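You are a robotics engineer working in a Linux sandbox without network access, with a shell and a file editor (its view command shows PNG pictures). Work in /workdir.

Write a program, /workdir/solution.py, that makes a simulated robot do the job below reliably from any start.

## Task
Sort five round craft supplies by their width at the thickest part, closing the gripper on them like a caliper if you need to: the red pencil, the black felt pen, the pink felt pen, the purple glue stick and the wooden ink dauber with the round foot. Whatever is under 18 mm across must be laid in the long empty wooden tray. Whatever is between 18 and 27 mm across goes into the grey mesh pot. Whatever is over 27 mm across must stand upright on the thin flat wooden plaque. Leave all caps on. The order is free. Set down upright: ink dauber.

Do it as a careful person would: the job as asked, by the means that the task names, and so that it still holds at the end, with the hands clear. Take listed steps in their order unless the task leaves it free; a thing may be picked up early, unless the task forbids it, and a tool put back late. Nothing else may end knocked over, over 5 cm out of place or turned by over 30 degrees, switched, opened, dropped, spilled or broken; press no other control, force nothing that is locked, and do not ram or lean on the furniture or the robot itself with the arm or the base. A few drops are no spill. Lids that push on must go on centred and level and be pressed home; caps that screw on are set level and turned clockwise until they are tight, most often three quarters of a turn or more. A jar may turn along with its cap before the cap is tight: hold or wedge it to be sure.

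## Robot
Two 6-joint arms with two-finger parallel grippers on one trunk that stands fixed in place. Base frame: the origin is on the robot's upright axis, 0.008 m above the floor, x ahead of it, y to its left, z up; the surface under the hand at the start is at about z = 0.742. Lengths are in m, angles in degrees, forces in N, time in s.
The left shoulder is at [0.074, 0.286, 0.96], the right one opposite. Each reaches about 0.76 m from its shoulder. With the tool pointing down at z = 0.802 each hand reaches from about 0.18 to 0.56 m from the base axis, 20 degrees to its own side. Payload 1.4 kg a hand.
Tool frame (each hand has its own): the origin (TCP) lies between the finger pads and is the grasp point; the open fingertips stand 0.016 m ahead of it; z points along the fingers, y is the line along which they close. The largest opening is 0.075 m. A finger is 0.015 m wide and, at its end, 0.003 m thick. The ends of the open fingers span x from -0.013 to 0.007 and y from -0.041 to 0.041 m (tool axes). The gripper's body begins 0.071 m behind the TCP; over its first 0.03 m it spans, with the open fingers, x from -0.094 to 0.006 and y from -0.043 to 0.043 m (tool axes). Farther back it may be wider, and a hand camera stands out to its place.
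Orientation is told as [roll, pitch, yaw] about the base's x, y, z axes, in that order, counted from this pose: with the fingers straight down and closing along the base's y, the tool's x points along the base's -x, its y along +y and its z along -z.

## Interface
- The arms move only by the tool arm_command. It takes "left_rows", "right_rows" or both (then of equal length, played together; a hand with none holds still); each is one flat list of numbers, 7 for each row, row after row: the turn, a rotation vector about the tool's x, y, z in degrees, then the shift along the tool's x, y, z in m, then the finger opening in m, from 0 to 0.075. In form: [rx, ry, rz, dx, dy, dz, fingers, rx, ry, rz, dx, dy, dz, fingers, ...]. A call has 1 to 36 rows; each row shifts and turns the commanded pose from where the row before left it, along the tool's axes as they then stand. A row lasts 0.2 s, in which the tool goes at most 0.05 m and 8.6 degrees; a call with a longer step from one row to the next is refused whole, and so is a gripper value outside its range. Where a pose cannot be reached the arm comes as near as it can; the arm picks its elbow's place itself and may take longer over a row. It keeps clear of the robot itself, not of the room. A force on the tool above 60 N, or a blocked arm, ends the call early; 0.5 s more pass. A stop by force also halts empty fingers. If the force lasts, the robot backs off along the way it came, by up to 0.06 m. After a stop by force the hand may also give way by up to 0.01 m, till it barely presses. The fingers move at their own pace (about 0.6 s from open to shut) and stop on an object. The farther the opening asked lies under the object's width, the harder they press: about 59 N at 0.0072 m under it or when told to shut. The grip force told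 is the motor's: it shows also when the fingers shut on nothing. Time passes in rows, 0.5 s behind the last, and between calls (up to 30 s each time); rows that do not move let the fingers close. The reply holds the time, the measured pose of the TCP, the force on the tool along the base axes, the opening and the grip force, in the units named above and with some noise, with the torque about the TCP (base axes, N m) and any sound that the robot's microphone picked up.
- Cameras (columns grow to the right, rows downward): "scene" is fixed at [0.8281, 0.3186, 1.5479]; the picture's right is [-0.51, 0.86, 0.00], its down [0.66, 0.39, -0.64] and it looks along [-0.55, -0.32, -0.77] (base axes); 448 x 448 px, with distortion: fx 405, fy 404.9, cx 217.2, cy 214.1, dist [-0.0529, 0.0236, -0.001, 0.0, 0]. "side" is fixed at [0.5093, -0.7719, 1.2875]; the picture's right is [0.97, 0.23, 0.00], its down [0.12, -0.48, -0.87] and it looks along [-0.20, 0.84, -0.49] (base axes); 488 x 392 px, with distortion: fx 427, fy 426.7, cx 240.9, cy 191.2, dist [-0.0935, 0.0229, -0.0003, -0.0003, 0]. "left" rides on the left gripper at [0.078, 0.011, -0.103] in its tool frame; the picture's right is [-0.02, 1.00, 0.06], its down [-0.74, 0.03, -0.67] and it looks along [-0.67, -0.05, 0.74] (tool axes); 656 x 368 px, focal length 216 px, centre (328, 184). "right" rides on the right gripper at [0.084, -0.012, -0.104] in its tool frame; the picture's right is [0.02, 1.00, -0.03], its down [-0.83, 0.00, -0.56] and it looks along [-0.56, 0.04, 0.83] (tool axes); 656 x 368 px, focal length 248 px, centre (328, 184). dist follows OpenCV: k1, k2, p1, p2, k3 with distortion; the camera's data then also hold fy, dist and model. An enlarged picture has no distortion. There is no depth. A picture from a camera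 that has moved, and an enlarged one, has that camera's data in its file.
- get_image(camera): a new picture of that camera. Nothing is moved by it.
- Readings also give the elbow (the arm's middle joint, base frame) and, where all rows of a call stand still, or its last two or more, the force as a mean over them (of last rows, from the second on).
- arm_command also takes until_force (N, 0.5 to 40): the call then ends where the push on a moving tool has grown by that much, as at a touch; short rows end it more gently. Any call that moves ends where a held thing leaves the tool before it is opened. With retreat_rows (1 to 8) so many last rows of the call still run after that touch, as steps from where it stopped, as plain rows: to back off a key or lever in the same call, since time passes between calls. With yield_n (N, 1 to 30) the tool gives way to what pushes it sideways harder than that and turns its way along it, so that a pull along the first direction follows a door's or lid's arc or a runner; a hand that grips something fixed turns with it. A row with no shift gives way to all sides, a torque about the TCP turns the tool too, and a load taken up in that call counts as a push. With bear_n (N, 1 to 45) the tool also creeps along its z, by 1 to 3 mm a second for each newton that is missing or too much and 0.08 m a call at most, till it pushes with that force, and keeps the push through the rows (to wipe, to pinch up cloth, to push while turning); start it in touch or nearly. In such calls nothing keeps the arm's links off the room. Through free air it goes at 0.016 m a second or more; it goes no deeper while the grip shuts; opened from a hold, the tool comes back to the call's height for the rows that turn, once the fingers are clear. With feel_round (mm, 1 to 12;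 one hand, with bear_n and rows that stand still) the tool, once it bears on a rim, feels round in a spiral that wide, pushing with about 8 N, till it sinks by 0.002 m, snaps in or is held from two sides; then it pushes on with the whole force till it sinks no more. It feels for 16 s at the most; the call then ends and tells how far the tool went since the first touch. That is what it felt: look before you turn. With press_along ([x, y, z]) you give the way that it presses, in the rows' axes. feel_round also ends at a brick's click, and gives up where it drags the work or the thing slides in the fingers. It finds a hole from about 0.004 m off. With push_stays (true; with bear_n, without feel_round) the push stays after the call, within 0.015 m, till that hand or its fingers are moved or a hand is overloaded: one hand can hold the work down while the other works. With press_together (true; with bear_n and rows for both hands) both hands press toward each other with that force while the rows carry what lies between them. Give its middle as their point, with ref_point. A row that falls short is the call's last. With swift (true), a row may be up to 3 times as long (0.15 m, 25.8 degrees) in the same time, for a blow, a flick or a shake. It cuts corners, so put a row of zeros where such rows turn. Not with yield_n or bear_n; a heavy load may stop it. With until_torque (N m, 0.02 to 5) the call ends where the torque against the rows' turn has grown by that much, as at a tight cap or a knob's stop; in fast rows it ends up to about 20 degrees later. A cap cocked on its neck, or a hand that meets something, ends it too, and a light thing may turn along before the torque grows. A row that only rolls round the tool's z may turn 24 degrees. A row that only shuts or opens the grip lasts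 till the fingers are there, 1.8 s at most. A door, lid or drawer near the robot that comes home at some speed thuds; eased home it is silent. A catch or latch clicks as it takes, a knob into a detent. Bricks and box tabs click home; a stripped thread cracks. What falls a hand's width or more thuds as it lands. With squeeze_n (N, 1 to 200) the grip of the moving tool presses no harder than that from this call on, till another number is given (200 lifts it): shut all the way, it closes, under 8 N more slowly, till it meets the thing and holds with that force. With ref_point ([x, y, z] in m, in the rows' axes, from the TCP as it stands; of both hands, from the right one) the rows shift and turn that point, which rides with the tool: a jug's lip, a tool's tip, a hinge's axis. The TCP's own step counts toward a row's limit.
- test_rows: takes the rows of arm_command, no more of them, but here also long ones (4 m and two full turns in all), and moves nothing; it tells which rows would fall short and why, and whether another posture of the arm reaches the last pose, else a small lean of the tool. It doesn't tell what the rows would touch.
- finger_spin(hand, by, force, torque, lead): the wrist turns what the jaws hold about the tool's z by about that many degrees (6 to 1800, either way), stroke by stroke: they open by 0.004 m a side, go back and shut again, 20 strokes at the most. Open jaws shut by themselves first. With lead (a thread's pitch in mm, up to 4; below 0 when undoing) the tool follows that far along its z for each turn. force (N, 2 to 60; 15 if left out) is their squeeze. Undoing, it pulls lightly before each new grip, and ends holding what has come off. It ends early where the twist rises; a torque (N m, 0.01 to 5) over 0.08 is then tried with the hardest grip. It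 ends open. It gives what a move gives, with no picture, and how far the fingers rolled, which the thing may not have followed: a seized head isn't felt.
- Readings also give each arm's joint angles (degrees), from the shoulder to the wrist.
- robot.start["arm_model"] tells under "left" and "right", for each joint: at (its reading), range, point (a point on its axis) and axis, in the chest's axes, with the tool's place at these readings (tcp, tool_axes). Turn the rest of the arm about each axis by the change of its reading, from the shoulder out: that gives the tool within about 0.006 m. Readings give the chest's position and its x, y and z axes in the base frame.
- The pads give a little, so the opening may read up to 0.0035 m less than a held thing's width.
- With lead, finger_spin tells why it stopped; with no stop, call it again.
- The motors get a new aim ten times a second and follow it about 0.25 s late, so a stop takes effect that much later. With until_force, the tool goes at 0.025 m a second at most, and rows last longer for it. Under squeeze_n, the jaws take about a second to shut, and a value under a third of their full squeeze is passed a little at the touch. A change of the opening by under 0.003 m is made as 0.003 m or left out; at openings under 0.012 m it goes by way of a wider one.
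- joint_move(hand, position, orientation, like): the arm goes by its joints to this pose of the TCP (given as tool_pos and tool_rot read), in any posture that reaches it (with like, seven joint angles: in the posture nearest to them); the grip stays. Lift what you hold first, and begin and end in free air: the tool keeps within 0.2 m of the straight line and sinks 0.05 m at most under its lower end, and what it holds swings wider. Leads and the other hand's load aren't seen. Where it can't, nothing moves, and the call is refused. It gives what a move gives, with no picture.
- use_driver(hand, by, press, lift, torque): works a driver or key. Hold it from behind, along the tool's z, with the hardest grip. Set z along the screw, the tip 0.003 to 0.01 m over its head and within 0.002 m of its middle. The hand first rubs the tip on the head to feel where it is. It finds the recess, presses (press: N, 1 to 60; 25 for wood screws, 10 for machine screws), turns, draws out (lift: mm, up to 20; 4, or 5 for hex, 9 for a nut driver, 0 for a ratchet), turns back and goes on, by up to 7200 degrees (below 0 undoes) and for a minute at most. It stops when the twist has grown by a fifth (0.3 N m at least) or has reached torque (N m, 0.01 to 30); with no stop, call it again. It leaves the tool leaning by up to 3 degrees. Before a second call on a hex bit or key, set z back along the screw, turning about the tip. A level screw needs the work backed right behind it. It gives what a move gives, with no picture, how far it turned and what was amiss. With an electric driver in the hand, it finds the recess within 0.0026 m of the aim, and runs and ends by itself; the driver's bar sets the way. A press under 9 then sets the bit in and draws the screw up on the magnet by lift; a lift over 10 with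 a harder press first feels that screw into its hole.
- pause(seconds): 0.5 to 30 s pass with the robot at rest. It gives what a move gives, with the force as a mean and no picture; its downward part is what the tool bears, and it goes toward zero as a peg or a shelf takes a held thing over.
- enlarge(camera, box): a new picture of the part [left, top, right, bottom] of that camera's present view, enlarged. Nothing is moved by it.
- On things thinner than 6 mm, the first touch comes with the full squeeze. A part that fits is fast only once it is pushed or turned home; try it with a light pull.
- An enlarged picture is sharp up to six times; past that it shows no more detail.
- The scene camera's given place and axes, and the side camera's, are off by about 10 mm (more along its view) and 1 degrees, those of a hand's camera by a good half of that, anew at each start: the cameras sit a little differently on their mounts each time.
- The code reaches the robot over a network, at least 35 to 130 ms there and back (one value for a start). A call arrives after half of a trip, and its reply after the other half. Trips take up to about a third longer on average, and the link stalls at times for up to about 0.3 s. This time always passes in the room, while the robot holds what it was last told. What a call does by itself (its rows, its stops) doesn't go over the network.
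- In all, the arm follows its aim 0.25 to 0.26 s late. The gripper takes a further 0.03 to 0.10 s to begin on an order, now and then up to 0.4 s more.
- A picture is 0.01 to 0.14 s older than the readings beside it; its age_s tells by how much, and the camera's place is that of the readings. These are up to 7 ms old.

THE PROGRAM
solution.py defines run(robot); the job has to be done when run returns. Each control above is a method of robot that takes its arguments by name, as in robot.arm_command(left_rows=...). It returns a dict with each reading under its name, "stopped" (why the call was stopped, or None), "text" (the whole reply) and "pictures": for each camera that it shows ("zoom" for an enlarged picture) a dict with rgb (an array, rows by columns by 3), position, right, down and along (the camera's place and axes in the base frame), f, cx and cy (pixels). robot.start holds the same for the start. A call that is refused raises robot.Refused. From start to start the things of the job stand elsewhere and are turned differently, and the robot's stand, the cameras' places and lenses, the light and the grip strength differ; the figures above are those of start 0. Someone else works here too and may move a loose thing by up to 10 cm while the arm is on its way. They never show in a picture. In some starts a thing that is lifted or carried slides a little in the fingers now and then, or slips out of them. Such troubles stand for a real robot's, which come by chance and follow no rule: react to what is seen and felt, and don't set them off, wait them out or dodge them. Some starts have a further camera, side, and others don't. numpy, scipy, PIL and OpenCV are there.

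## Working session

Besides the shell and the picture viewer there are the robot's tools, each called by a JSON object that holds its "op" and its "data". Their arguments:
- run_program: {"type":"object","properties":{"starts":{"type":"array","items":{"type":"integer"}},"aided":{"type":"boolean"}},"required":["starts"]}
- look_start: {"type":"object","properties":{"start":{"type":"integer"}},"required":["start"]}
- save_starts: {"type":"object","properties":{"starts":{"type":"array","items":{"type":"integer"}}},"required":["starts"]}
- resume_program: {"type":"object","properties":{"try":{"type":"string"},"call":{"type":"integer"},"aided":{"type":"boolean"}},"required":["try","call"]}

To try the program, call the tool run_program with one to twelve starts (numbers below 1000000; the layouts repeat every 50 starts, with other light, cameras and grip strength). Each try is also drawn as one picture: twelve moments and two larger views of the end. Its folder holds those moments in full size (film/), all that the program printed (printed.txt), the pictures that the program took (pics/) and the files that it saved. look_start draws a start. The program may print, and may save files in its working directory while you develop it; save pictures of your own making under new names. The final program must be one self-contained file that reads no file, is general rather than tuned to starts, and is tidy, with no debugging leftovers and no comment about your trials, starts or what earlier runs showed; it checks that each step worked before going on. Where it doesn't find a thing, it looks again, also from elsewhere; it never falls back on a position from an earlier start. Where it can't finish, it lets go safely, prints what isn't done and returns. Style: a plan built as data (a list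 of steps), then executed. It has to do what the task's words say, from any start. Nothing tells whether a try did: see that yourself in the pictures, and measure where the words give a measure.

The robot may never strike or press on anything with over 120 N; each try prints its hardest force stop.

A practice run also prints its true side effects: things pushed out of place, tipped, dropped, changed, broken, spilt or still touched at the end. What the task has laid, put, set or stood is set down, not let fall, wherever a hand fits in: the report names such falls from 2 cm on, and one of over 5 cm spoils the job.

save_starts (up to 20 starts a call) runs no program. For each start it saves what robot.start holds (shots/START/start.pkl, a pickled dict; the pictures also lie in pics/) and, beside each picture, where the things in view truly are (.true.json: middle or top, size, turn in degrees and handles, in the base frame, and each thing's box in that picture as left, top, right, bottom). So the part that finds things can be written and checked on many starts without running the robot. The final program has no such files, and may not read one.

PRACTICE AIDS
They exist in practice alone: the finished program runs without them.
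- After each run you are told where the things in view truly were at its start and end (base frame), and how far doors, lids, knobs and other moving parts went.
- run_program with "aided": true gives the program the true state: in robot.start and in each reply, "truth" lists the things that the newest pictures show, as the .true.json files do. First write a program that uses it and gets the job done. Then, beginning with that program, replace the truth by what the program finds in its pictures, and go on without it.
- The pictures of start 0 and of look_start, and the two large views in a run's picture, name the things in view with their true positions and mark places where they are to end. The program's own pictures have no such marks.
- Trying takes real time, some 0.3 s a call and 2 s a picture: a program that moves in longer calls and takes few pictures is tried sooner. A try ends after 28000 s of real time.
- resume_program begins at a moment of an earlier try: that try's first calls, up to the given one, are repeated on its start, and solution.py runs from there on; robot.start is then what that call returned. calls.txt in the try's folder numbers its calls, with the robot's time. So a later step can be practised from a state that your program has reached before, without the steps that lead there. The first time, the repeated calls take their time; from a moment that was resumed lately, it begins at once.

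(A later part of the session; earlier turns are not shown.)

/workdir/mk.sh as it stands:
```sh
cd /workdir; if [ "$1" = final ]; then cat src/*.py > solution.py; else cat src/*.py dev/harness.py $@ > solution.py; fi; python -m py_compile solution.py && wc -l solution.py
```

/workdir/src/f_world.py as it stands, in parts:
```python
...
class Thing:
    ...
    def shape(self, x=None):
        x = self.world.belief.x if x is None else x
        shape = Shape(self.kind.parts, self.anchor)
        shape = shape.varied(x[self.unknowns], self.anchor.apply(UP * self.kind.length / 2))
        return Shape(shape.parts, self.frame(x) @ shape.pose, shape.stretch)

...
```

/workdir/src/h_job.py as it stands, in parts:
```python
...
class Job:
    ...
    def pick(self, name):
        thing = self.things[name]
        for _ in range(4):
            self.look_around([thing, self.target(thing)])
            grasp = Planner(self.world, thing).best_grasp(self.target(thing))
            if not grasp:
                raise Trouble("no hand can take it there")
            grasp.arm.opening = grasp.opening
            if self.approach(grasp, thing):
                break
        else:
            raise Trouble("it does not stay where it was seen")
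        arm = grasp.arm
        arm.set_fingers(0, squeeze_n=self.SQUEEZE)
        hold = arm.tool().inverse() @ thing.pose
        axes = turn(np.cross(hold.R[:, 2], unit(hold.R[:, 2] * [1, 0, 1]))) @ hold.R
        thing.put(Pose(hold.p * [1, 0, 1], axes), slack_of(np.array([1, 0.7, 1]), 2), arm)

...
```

```bash
cd /workdir; cut -c1-230 runs/007_start2/out.txt
```

```text
STEP survey cpu 0
    #1 3s l n12 p 248.0,477.8,969.5 r 0,-0,20 F 2,1,2 g 75.1/0 
    #2 6s r n11 p 253.0,-478.9,971.7 r -0,-0,-20 F 1,-1,2 g 75.1/0 
  [0] scene 3.3s ?tray[84,84]* ?pink[86,58]* ?red[100,89]* ?blac[100,74]* ?glue[100,96]* ?plaq[88,26]* ?ink[96,89]* ?pot[98,63]*
       err table 0.7451 pink -10,-5,3 | red -12,-8,3 | blac -9,-4,3 | glue -9,-6,2 | plaq -9,-6,3 | ink -9,-4,4 | pot -8,-4,2
  [1] side 0.3s red:100/97 blac:98/100 ink:98/100 plaq:94/100 pink:90/100 tray:92/61 ?glue[] ?pot[16]
       err table 0.7423 pink -8,-1,1 | red -7,-4,0 | blac -7,0,1 | glue -6,-3,-0 | plaq -6,-2,0 | ink -5,-2,0
    #5 14s l n18 p 300.9,201.0,954.0 r 0,7,-15 F 0,1,1 g 30.3/0 
  [2] left 0.5s tray:97/91 pink:86/100 red:95/100 blac:88/100 plaq:78/82 ink:62/100 glue:95/100 pot:100/38
       err table 0.7398 tray -3,1,-3 | pink -3,-2,-2 | red -3,-5,-2 | blac -3,-0,-2 | glue -1,-3,-2 | plaq -1,-3,-2 | ink -1,-4,-2 | pot 0,-2,-2
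    #7 18s l n16 p 250.2,475.7,968.7 r 1,2,23 F 3,2,1 g 30.3/0 
    #8 23s r n19 p 301.0,-200.4,953.4 r 0,7,15 F 0,-0,2 g 29.6/0 
  [3] right 0.5s tray:96/100 pink:100/100 red:100/67 blac:100/100 glue:97/76 plaq:95/86 ink:91/100 pot:98/42
       err table 0.7402 tray -3,0,-2 | pink -2,-1,-1 | red -2,-2,-2 | blac -3,0,-1 | glue -1,-2,-1 | plaq -1,-3,-2 | ink -1,-2,-2 | pot 0,-1,-1
STEP pick black felt pen cpu 5
  approach left 284,181,756 yaw -6 tilt -0 open 32 dip 20 cost 0.6
    #10 27s r n16 p 257.3,-474.3,967.2 r 2,1,-18 F 2,-2,0 g 29.6/0 
    #11 33s l n23 p 288.7,180.1,826.5 r 2,0,-4 F 0,1,2 g 33.3/0 
  [4] left 0.3s tray:95/96 pink:100/48 blac:99/100 glue:95/54 plaq:100/71 pot:95/40
       err table 0.7407 tray -3,0,-2 | pink -2,-1,-1 | red -2,-2,-1 | blac -3,-1,-1 | glue -1,-2,-1 | plaq -1,-3,-1 | ink -1,-2,-1 | pot -0,-2,-1
    #13 35s l n7 p 287.8,180.7,783.5 r 2,0,-4 F 1,1,2 g 33.3/0 
    #14 36s l n3 p 285.5,180.7,781.9 r 2,1,-4 F -0,1,1 g 33.3/0 
  [5] left 0.1s tray:96/78 blac:100/100 plaq:100/69
       err table 0.7409 tray -3,0,-2 | pink -2,-1,-1 | red -2,-2,-1 | blac -3,-1,-1 | glue -1,-2,-1 | plaq -1,-3,-1 | ink -1,-2,-1 | pot -0,-2,-1
    #16 38s l n5 p 289.2,178.8,759.0 r 2,0,-4 F -1,0,2 g 33.3/0 
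    #17 39s l n3 p 289.0,178.7,757.4 r 2,0,-4 F 1,0,4 g 33.3/0 
  [6] left 0.1s tray:88/59 blac:82/100 plaq:94/39
       err table 0.7408 tray -3,0,-2 | pink -2,-1,-1 | red -2,-2,-1 | blac -3,-1,-1 | glue -1,-2,-1 | plaq -1,-3,-1 | ink -1,-2,-1 | pot -0,-2,-1
    #19 40s l n3 p 289.2,179.5,757.4 r 2,0,-4 F -1,-0,5 g 33.3/0 
    #20 42s l n3 p 289.1,179.2,757.4 r 2,0,-4 F 2,-0,5 g 33.3/0 
  -> True 1.8,-0.4,1.5,-0.1,-0.3,0.1
    #21 44s l n3 p 289.0,179.3,757.4 r 2,0,-4 F 1,-1,5 g 11.9/21 
STEP measure black felt pen cpu 6
STEP lift black felt pen cpu 6
    #22 46s l n6 p 285.7,180.4,793.8 r 2,1,-4 F -0,0,-3 g 11.6/21 
  [7] left 0.1s tray:98/95 plaq:100/72 pot:100/33
       err table 0.7409 tray -3,0,-2 | pink -2,-1,-1 | red -2,-2,-1 | blac -293,-177,-735 HELD tilt 91/89 foot 0.777 in 265.0,-211.1,746.2 | glue -1,-2,-1 | plaq -1,-3,-1 | ink -1,-2,-1 | pot -0,-2,-1
STEP place black felt pen cpu 6
TROUBLE place black felt pen there is no room to set it down
CRASH Traceback (most recent call last):
  File "solution.py", line 1272, in run
    try: _run(_Rob(robot))
         ~~~~^^^^^^^^^^^^^
  File "solution.py", line 1192, in run
    step(name)
    ~~~~^^^^^^
  File "solution.py", line 1221, in <lambda>
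    old=getattr(cls,name);g=lambda *a,**k:f(old,*a,**k);g.__name__=name;setattr(cls,name,g)
                                          ~^^^^^^^^^^^^
  File "solution.py", line 1267, in _
    try: return old(j,*a)
                ~~~^^^^^^
  File "solution.py", line 1172, in place
    raise Trouble("there is no room to set it down")
<run_path>.Trouble: there is no room to set it down
```

```bash
cd /workdir; sed -i 's/thing.put(Pose(hold.p \* \[1, 0, 1\], axes)/thing.put(arm.tool() @ Pose(hold.p * [1, 0, 1], axes)/' src/h_job.py; sh mk.sh
```

```text
1274 solution.py
```

{"op": "run_program", "data": {"starts": [2,0,1,3], "aided": true}}

```text
start 2: the program ran to its end; ended at 159 s after 96 calls; force stops 0; side effects: the hand isn't clear of pink pen; picture: runs/008_start2/film.png
truly, at the start (base frame, m): black felt pen middle [0.29, 0.181, 0.748], turned -97.0 degrees; pencil tray top [0.314, 0.009, 0.745], turned -28.0 degrees; pink felt pen middle [0.247, -0.106, 0.748], turned -97.0 degrees; red pencil middle [0.274, -0.326, 0.746], turned 74.0 degrees; ink dauber middle [0.364, -0.388, 0.774], turned -137.0 degrees; plaque 2 face top [0.464, -0.275, 0.746], turned -148.0 degrees; glue stick middle [0.38, -0.196, 0.783], turned -85.0 degrees; pen pot top [0.498, -0.102, 0.746], turned 23.0 degrees; glue stick cap middle [0.38, -0.196, 0.821], turned -85.0 degrees; black felt pen cap middle [0.24, 0.186, 0.748], turned -97.0 degrees; crumpled pink paper ball middle [0.42, -0.444, 0.755], turned -119.0 degrees; wooden plaque middle [0.464, -0.275, 0.744], turned -148.0 degrees; pink felt pen cap middle [0.197, -0.1, 0.748], turned -97.0 degrees; pen pot middle [0.498, -0.102, 0.791], turned 23.0 degrees; pencil tray middle [0.314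, 0.009, 0.748], turned -28.0 degrees; rubber stamp middle [0.628, -0.383, 0.779], turned -134.0 degrees
truly, at the end (base frame, m): black felt pen middle [0.315, 0.007, 0.751], turned -119.0 degrees; pencil tray top [0.314, 0.009, 0.745], turned -28.0 degrees; pink felt pen middle [0.247, -0.106, 0.748], turned -97.0 degrees; red pencil middle [0.274, -0.326, 0.746], turned 74.0 degrees; ink dauber middle [0.464, -0.275, 0.778], turned -137.0 degrees; plaque 2 face top [0.464, -0.275, 0.746], turned -148.0 degrees; glue stick middle [0.502, -0.101, 0.787], turned -98.0 degrees; pen pot top [0.498, -0.102, 0.746], turned 23.0 degrees; pink felt pen cap middle [0.197, -0.1, 0.748], turned -97.0 degrees; pencil tray middle [0.314, 0.009, 0.748], turned -28.0 degrees; black felt pen cap middle [0.27, 0.032, 0.751], turned -119.0 degrees; pen pot middle [0.498, -0.102, 0.791], turned 23.0 degrees; glue stick cap middle [0.502, -0.101, 0.825], turned -98.0 degrees; crumpled pink paper ball middle [0.42, -0.444, 0.755], turned -119.0 degrees; wooden plaque middle [0.464, -0.275, 0.744], turned -148.0 degrees; bone folder middle [0.552, 0.014, 0.745], turned -4.0 degrees
truly, parts that move: sharpener crank turns from 0 (shut) to 360 (open) degrees: 0 at the start, 0 to 0 on the way, 0 at the end; ink pad lid turns from 0 (shut) to 120 (open) degrees: -0 at the start, -0 to -0 on the way, -0 at the end
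CRASH

start 0: the program ran to its end; ended at 328 s after 166 calls; force stops 0; side effects: none; picture: runs/008_start0/film.png
truly, at the start (base frame, m): black felt pen middle [0.345, 0.256, 0.748], turned -94.0 degrees; pencil tray top [0.398, 0.118, 0.744], turned -29.0 degrees; pink felt pen middle [0.313, -0.032, 0.748], turned -94.0 degrees; red pencil middle [0.352, -0.243, 0.745], turned -62.0 degrees; ink dauber middle [0.432, -0.226, 0.774], turned 50.0 degrees; plaque 2 face top [0.526, -0.219, 0.745], turned -55.0 degrees; glue stick middle [0.479, -0.121, 0.781], turned -104.0 degrees; pen pot top [0.59, -0.033, 0.745], turned -2.0 degrees; glue stick cap middle [0.479, -0.121, 0.817], turned -104.0 degrees; pink felt pen cap middle [0.262, -0.028, 0.748], turned -94.0 degrees; pencil tray middle [0.398, 0.118, 0.747], turned -29.0 degrees; black felt pen cap middle [0.294, 0.26, 0.748], turned -94.0 degrees; wooden plaque middle [0.526, -0.219, 0.743], turned -55.0 degrees; pen pot middle [0.59, -0.033, 0.787], turned -2.0 degrees; crumpled pink paper ball middle [0.524, -0.358, 0.755], turned -125.0 degrees
truly, at the end (base frame, m): black felt pen middle [0.416, 0.146, 0.751], turned -120.0 degrees; pencil tray top [0.397, 0.118, 0.744], turned -29.0 degrees; pink felt pen middle [0.398, 0.117, 0.751], turned -119.0 degrees; red pencil middle [0.378, 0.084, 0.748], turned 152.0 degrees; ink dauber middle [0.526, -0.218, 0.778], turned 49.0 degrees; plaque 2 face top [0.526, -0.219, 0.745], turned -55.0 degrees; glue stick middle [0.574, -0.031, 0.784], turned -105.0 degrees; pen pot top [0.58, -0.036, 0.745], turned -1.0 degrees; crumpled pink paper ball middle [0.524, -0.358, 0.755], turned -125.0 degrees; black felt pen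 cap middle [0.372, 0.171, 0.751], turned -120.0 degrees; pink felt pen cap middle [0.354, 0.141, 0.751], turned -119.0 degrees; crumpled green paper ball middle [0.553, 0.713, 0.754], turned -142.0 degrees; wooden plaque middle [0.526, -0.219, 0.743], turned -55.0 degrees; pencil tray middle [0.397, 0.118, 0.747], turned -29.0 degrees
truly, parts that move: ink pad lid turns from 0 (shut) to 120 (open) degrees: -0 at the start, -0 to -0 on the way, -0 at the end; sharpener crank turns from 0 (shut) to 360 (open) degrees: 0 at the start, 0 to 0 on the way, 0 at the end

start 1: the program ran to its end; ended at 346 s after 169 calls; force stops 0; side effects: stamp was pushed out of place; picture: runs/008_start1/film.png
truly, at the start (base frame, m): black felt pen middle [0.267, 0.263, 0.749], turned -90.0 degrees; pencil tray top [0.327, 0.156, 0.746], turned 12.0 degrees; pink felt pen middle [0.256, -0.027, 0.749], turned -90.0 degrees; red pencil middle [0.359, -0.127, 0.747], turned -118.0 degrees; ink dauber middle [0.427, -0.112, 0.776], turned -157.0 degrees; plaque 2 face top [0.516, -0.164, 0.747], turned -126.0 degrees; glue stick middle [0.456, -0.254, 0.785], turned -91.0 degrees; pen pot top [0.51, -0.009, 0.747], turned -95.0 degrees; glue stick cap middle [0.456, -0.254, 0.825], turned -91.0 degrees; black felt pen cap middle [0.217, 0.263, 0.749], turned -90.0 degrees; pencil tray middle [0.327, 0.156, 0.749], turned 12.0 degrees; pink felt pen cap middle [0.205, -0.027, 0.749], turned -90.0 degrees; wooden plaque middle [0.516, -0.164, 0.745], turned -126.0 degrees; pen pot middle [0.51, -0.009, 0.792], turned -95.0 degrees; crumpled pink paper ball middle [0.547, -0.344, 0.757], turned -96.0 degrees; rubber stamp middle [0.608, -0.285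, 0.78], turned -121.0 degrees
truly, at the end (base frame, m): black felt pen middle [0.332, 0.122, 0.752], turned -78.0 degrees; pencil tray top [0.327, 0.156, 0.746], turned 12.0 degrees; pink felt pen middle [0.321, 0.189, 0.752], turned -78.0 degrees; red pencil middle [0.323, 0.157, 0.75], turned 12.0 degrees; ink dauber middle [0.427, -0.112, 0.776], turned -157.0 degrees; plaque 2 face top [0.516, -0.164, 0.747], turned -126.0 degrees; glue stick middle [0.514, -0.003, 0.791], turned -61.0 degrees; pen pot top [0.51, -0.009, 0.747], turned -95.0 degrees; crumpled green paper ball middle [0.438, 0.688, 0.756], turned -44.0 degrees; pink felt pen cap middle [0.271, 0.179, 0.752], turned -78.0 degrees; crumpled pink paper ball middle [0.547, -0.344, 0.757], turned -96.0 degrees; pencil tray middle [0.327, 0.156, 0.749], turned 12.0 degrees; black felt pen cap middle [0.283, 0.111, 0.752], turned -78.0 degrees; lilac blossom paper middle [0.622, 0.401, 0.745], its own corners [[0.658, 0.476, 0.743], [0.658, 0.326, 0.743], [0.658, 0.326, 0.744], [0.658, 0.476, 0.744]], 51% lying open; red paper vase middle [0.632, 0.586, 0.766], turned -130.0 degrees
truly, parts that move: sharpener crank turns from 0 (shut) to 360 (open) degrees: 0 at the start, 0 to 0 on the way, 0 at the end; ink pad lid turns from 0 (shut) to 120 (open) degrees: -0 at the start, -0 to -0 on the way, -0 at the end

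start 3: the program ran to its end; ended at 135 s after 80 calls; force stops 0; side effects: dauber is still touched; picture: runs/008_start3/film.png
truly, at the start (base frame, m): black felt pen middle [0.313, 0.226, 0.75], turned -93.0 degrees; pencil tray top [0.37, 0.09, 0.747], turned 142.0 degrees; pink felt pen middle [0.289, -0.063, 0.75], turned -93.0 degrees; red pencil middle [0.341, -0.207, 0.748], turned -75.0 degrees; ink dauber middle [0.387, -0.205, 0.777], turned -154.0 degrees; plaque 2 face top [0.542, -0.282, 0.748], turned -133.0 degrees; glue stick middle [0.435, -0.18, 0.782], turned -77.0 degrees; pen pot top [0.472, -0.091, 0.748], turned -87.0 degrees; glue stick cap middle [0.435, -0.18, 0.817], turned -77.0 degrees; black felt pen cap middle [0.263, 0.229, 0.75], turned -93.0 degrees; pink felt pen cap middle [0.239, -0.06, 0.75], turned -93.0 degrees; pen pot middle [0.472, -0.091, 0.793], turned -87.0 degrees; pencil tray middle [0.37, 0.09, 0.75], turned 142.0 degrees; wooden plaque middle [0.542, -0.282, 0.746], turned -133.0 degrees
truly, at the end (base frame, m): black felt pen middle [0.372, 0.088, 0.753], turned -129.0 degrees; pencil tray top [0.37, 0.09, 0.747], turned 142.0 degrees; pink felt pen middle [0.289, -0.063, 0.75], turned -93.0 degrees; red pencil middle [0.341, -0.207, 0.748], turned -75.0 degrees; ink dauber middle [0.557, -0.283, 0.782], turned 172.0 degrees; plaque 2 face top [0.542, -0.282, 0.748], turned -133.0 degrees; glue stick middle [0.456, -0.101, 0.786], turned -48.0 degrees; wooden plaque middle [0.542, -0.282, 0.746], turned -133.0 degrees; rubber stamp middle [0.642, -0.312, 0.781], turned -70.0 degrees; crumpled pink paper ball middle [0.603, -0.385, 0.758], turned -91.0 degrees; ink pad lid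 middle [0.683, -0.186, 0.76], turned to -0.0 degrees (shut 0.0, open 120.0); ink pad middle [0.686, -0.187, 0.75], turned -115.0 degrees; shavings tray middle [0.695, -0.406, 0.769], turned -93.0 degrees; glue stick cap middle [0.456, -0.101, 0.821], turned -48.0 degrees; pen pot middle [0.472, -0.092, 0.793], turned -87.0 degrees; sharpener crank middle [0.705, -0.456, 0.798], turned to 0.0 degrees (shut 0.0, open 360.0)
truly, parts that move: ink pad lid turns from 0 (shut) to 120 (open) degrees: -0 at the start, -0 to -0 on the way, -0 at the end; sharpener crank turns from 0 (shut) to 360 (open) degrees: 0 at the start, 0 to 0 on the way, 0 at the end
CRASH
```

```bash
cd /workdir; f(){ grep -v '^       err' $1 | cut -c1-250; }; echo ==2; f runs/008_start2/out.txt | sed -n '/pick pink/,/CRASH/p'; echo ==1; f runs/008_start1/out.txt | grep '^  \[' | head -5; echo ==3; cut -c1-330 runs/008_start3/out.txt | sed -n '/pick glue/,/CRASH/p' | sed 's/err table.*| \([a-z]* [-0-9,]* HELD[^|]*\).*/\1/' | grep -v '^       err'
```

```text
==2
STEP pick pink felt pen cpu 11
  approach left 243,-104,757 yaw -7 tilt -0 open 32 dip 20 cost 0.9
    #88 144s r n20 p 261.0,-478.4,970.5 r 2,0,-18 F 2,-2,0 g 39.4/0 
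    #89 152s l n36 p 245.6,-107.6,923.1 r 0,-1,-4 F 2,-2,2 g 32.6/0 
    #90 153s l n5 p 245.2,-111.3,836.9 r 0,-1,-4 F 0,1,2 g 32.6/0 
  [28] left 0.1s tray:89/86 pink:100/100 red:99/100 blac:99/100
    #92 156s l n7 p 244.3,-111.9,786.2 r 1,-1,-4 F -1,2,2 g 32.6/0 
    #93 157s l n3 p 243.1,-109.4,784.9 r 2,-1,-4 F -3,7,1 g 32.6/0 
  [29] left 0.1s tray:98/62 pink:98/100 red:93/83 blac:61/100
    #95 158s l n5 p 243.7,-112.0,763.2 r 1,-1,-4 F -0,2,2 g 32.6/0 
    #96 159s l n3 p 243.7,-112.0,763.2 r 1,-1,-4 F -0,1,1 g 32.6/0  left hand out of reach, approached as far as the arm can: row 1 (row 1: the arm would meet the robot's body; short by 0.004 m and 0.0 degrees)
TROUBLE pick pink felt pen the left arm stopped: out of reach
CRASH Traceback (most recent call last):
==1
  [0] scene 7.4s ?tray[94,66]* ?pink[95,69]* ?red[100,100]* ?blac[100,82]* ?glue[100,85]* ?plaq[96,54]* ?ink[76,75]* ?pot[100,100]*
  [1] side 1.6s blac:100/100 tray:99/100 pink:84/100 red:88/100 glue:94/49 plaq:100/27 ?ink[79,50]* ?pot[]
  [2] left 0.5s tray:95/88 pink:92/100 red:100/100 blac:99/99 glue:96/100 plaq:72/77 ink:67/94 ?pot[53,41]
  [3] right 0.4s tray:89/100 pink:98/100 red:100/80 blac:100/75 plaq:84/68 ?pot[22,18]
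  [4] left 0.2s tray:96/93 pink:100/49 red:100/86 blac:100/100 glue:92/63 plaq:92/100 ink:73/91 pot:100/100
==3
STEP pick glue stick cpu 13
  approach right 432,-180,823 yaw -2 tilt 20 open 43 dip 20 cost 1.7
    #34 71s l n25 p 258.8,462.1,970.1 r -3,6,17 F 4,3,1 g 19.7/0 
    #35 76s r n25 p 430.0,-184.5,895.3 r -0,-16,-0 F 0,-1,2 g 43.2/0 
  [12] right 0.1s blac:76/31 glue:96/100 plaq:90/100 ink:100/48 pot:85/100
    #37 79s r n7 p 430.7,-185.6,845.7 r -1,-16,-0 F -1,-0,2 g 43.2/0 
    #38 80s r n3 p 430.7,-185.2,844.6 r -1,-16,-0 F 3,0,1 g 43.2/0 
  [13] right 0.1s glue:97/100 plaq:89/92 ink:100/76 pot:86/86
    #40 82s r n5 p 432.8,-184.7,823.7 r -1,-16,-0 F 0,-0,2 g 43.2/0 
    #41 83s r n3 p 432.0,-185.4,819.7 r -1,-16,0 F 0,0,2 g 43.2/0 
  [14] right 0.1s glue:97/100 plaq:100/86 ink:100/91 pot:80/77
  -> True 0.4,0.1,0.1,-0.1,-0.2,-0.1
    #43 85s r n3 p 431.9,-185.2,818.8 r -1,-16,0 F -1,-1,2 g 23.8/24 
STEP measure glue stick cpu 14
STEP lift glue stick cpu 14
    #44 87s r n6 p 428.9,-186.4,852.2 r -1,-15,0 F -1,-0,-3 g 23.8/23 
  [15] right 0.1s glue:90/71 plaq:82/100 ink:100/79 pot:78/97
       glue -0,1,-2 HELD tilt 1/1 foot 0.777 in 11.0,-0.2,35.6 
STEP place glue stick cpu 14
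  approach right 468,-93,826 yaw 27 tilt 20 open 31 dip 99 cost 1.9
    #46 91s r n17 p 469.1,-103.8,974.5 r 1,-16,28 F -5,-3,-2 g 23.8/23 
  [16] right 0.1s tray:87/56 blac:78/100 glue:83/69 pot:95/69
       glue -1,-1,-7 HELD tilt 9/0 foot 0.899 in 15.1,-0.3,42.2 
    #48 93s r n3 p 470.4,-102.7,972.5 r 1,-16,28 F -7,-4,-4 g 23.8/23 
  -> False -7.7,-8.3,142.2,3.9,-7.7,-0.8
  approach right 468,-93,834 yaw 27 tilt 12 open 31 dip 99 cost 3.0
    #49 95s r n10 p 470.7,-101.5,973.4 r 1,-12,28 F 2,0,-1 g 23.8/24 
  [17] right 0.2s tray:88/68 blac:78/100 glue:81/59 plaq:100/28 pot:89/77
       glue -2,-1,-7 HELD tilt 1/4 foot 0.895 in 14.7,-0.3,42.7 
    #51 97s r n6 p 464.2,-99.4,942.7 r 1,-12,29 F 4,1,1 g 23.8/23 
    #52 98s r n3 p 464.8,-100.5,941.1 r 1,-12,29 F 3,2,1 g 23.8/24 
  [18] right 0.1s tray:91/79 blac:76/100 glue:66/34 plaq:98/39 pot:89/90
       glue -2,-1,-9 HELD tilt 3/4 foot 0.863 in 15.2,-0.2,44.3 
    #54 102s r n13 p 465.0,-101.6,841.5 r 1,-16,28 F 1,1,2 g 23.8/23 
    #55 103s r n3 p 463.0,-103.4,831.1 r 1,-16,28 F 0,1,2 g 23.8/23 
  [19] right 0.1s tray:100/53 blac:63/81 plaq:100/38 pot:83/82
       glue -0,-0,-11 HELD tilt 0/1 foot 0.756 in 15.3,-0.3,44.3 
    #57 105s r n3 p 463.3,-104.9,831.2 r 1,-16,28 F -2,-0,-0 g 23.8/24 
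    #58 106s r n3 p 461.1,-106.1,832.5 r 1,-15,28 F -6,-2,-0 g 23.8/24 
  -> True -1.8,-1.5,-0.8,-0.2,0.6,0.0
    #59 107s r n3 p 461.6,-106.3,832.5 r 1,-15,28 F -1,0,0 g 31.6/0 
    #60 110s r n9 p 460.1,-105.8,904.4 r 1,-14,28 F -1,-1,-2 g 31.6/0 
STEP check glue stick cpu 15
  [20] right 0.1s tray:90/78 blac:98/100 plaq:90/49 pot:89/100
STEP pick ink dauber cpu 16
  approach right 386,-204,803 yaw 36 tilt 10 open 51 dip 20 cost 0.2
    #62 113s r n14 p 388.2,-206.9,877.3 r 2,-7,38 F -0,1,2 g 51.6/0 
  [21] right 0.2s tray:97/90 pink:95/100 red:100/88 blac:81/100 plaq:90/100 ink:92/100 pot:98/62
    #64 116s r n7 p 384.7,-211.2,829.0 r 3,-6,38 F 1,0,1 g 51.6/0 
    #65 117s r n3 p 386.2,-210.5,828.8 r 3,-7,38 F 0,0,1 g 51.6/0 
  [22] right 0.2s tray:96/82 pink:79/100 red:99/100 blac:72/100 plaq:91/100 ink:100/100 pot:96/54
    #67 119s r n5 p 387.1,-209.6,803.1 r 2,-7,38 F 0,-0,2 g 51.6/0 
    #68 120s r n3 p 386.4,-210.1,801.6 r 2,-7,38 F 0,-0,2 g 51.6/0 
  [23] right 0.2s tray:96/80 pink:80/86 red:99/100 blac:69/96 plaq:99/100 ink:100/100 pot:97/36
    #70 121s r n3 p 384.9,-209.8,800.9 r 2,-6,38 F 1,-0,1 g 51.6/0 
    #71 122s r n3 p 383.7,-209.5,799.6 r 2,-6,38 F 1,-0,0 g 51.6/0 
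  -> True -1.5,-0.1,-2.6,-0.3,0.3,-0.3
    #72 125s r n3 p 383.0,-209.5,799.1 r 2,-6,38 F 1,0,-0 g 22.6/23 
STEP measure ink dauber cpu 16
STEP lift ink dauber cpu 16
    #73 127s r n6 p 379.6,-210.6,834.7 r 3,-5,38 F 0,-0,-3 g 22.6/24 
  [24] right 0.2s tray:97/96 pink:83/100 red:99/100 blac:70/100 plaq:93/100 ink:100/69 pot:96/36
       ink -0,-0,-2 HELD tilt 1/1 foot 0.779 in 1.2,-0.0,24.5 
STEP place ink dauber cpu 17
  approach right 540,-283,803 yaw 2 tilt 10 open 39 dip 5 cost 0.1
    #75 131s r n15 p 538.2,-280.4,863.2 r 1,-6,4 F -9,-0,-1 g 22.6/23 
  [25] right 0.1s plaq:99/88 ink:99/69 pot:59/38
       ink -3,-2,1 HELD tilt 1/0 foot 0.805 in 1.3,-0.1,24.5 
    #77 133s r n7 p 537.9,-286.1,817.2 r 0,-6,3 F 3,1,2 g 22.6/23 
    #78 134s r n3 p 530.5,-286.4,807.2 r 1,-5,3 F 7,0,-1 g 22.6/23 
  [26] right 0.1s plaq:100/80 GATE ink:59/61 pot:73/25
       ink -8,-4,5 HELD tilt 8/1 foot 0.75 in 5.9,-2.4,17.9 
    #80 135s r n4 p 544.2,-287.1,811.6 r 0,-0,3 F -8,-1,0 g 22.6/23  right hand out of reach, approached as far as the arm can: row 2 (row 2: the arm can't take that pose from this posture; short by 0.006 m and 2.0 degrees)
TROUBLE place ink dauber the right arm stopped: out of reach
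CRASH Traceback (most recent call last):
```

```bash
cd /workdir; cat > dev/v.py <<'E'
import sys,cv2,numpy as np,glob
ims=[];sc=1;nc=3
for a in sys.argv[1:]:
    if a[0]=='x': sc=float(a[1:]);continue
    if a[0]=='c': nc=int(a[1:]);continue
    s,ks=a.split(':');d=sorted(glob.glob(f'/workdir/runs/*_start{s}'))[-1] if '_' not in s else '/workdir/runs/'+s
    ims+=[cv2.imread(f'{d}/v{int(k):03d}.png') for k in ks.split(',')]
H=max(i.shape[0] for i in ims);W=max(i.shape[1] for i in ims)
M=np.zeros((H*((len(ims)+nc-1)//nc),W*min(nc,len(ims)),3),np.uint8)
for k,i in enumerate(ims): M[k//nc*H:k//nc*H+i.shape[0],k%nc*W:k%nc*W+i.shape[1]]=i
cv2.imwrite('/workdir/dev/a.png',cv2.resize(M,None,fx=sc,fy=sc,interpolation=cv2.INTER_AREA if sc<1 else cv2.INTER_CUBIC))
E
python dev/v.py 1:0,1,2 3:15,16,18,24,26 0:17
```

```text
(no output)
```

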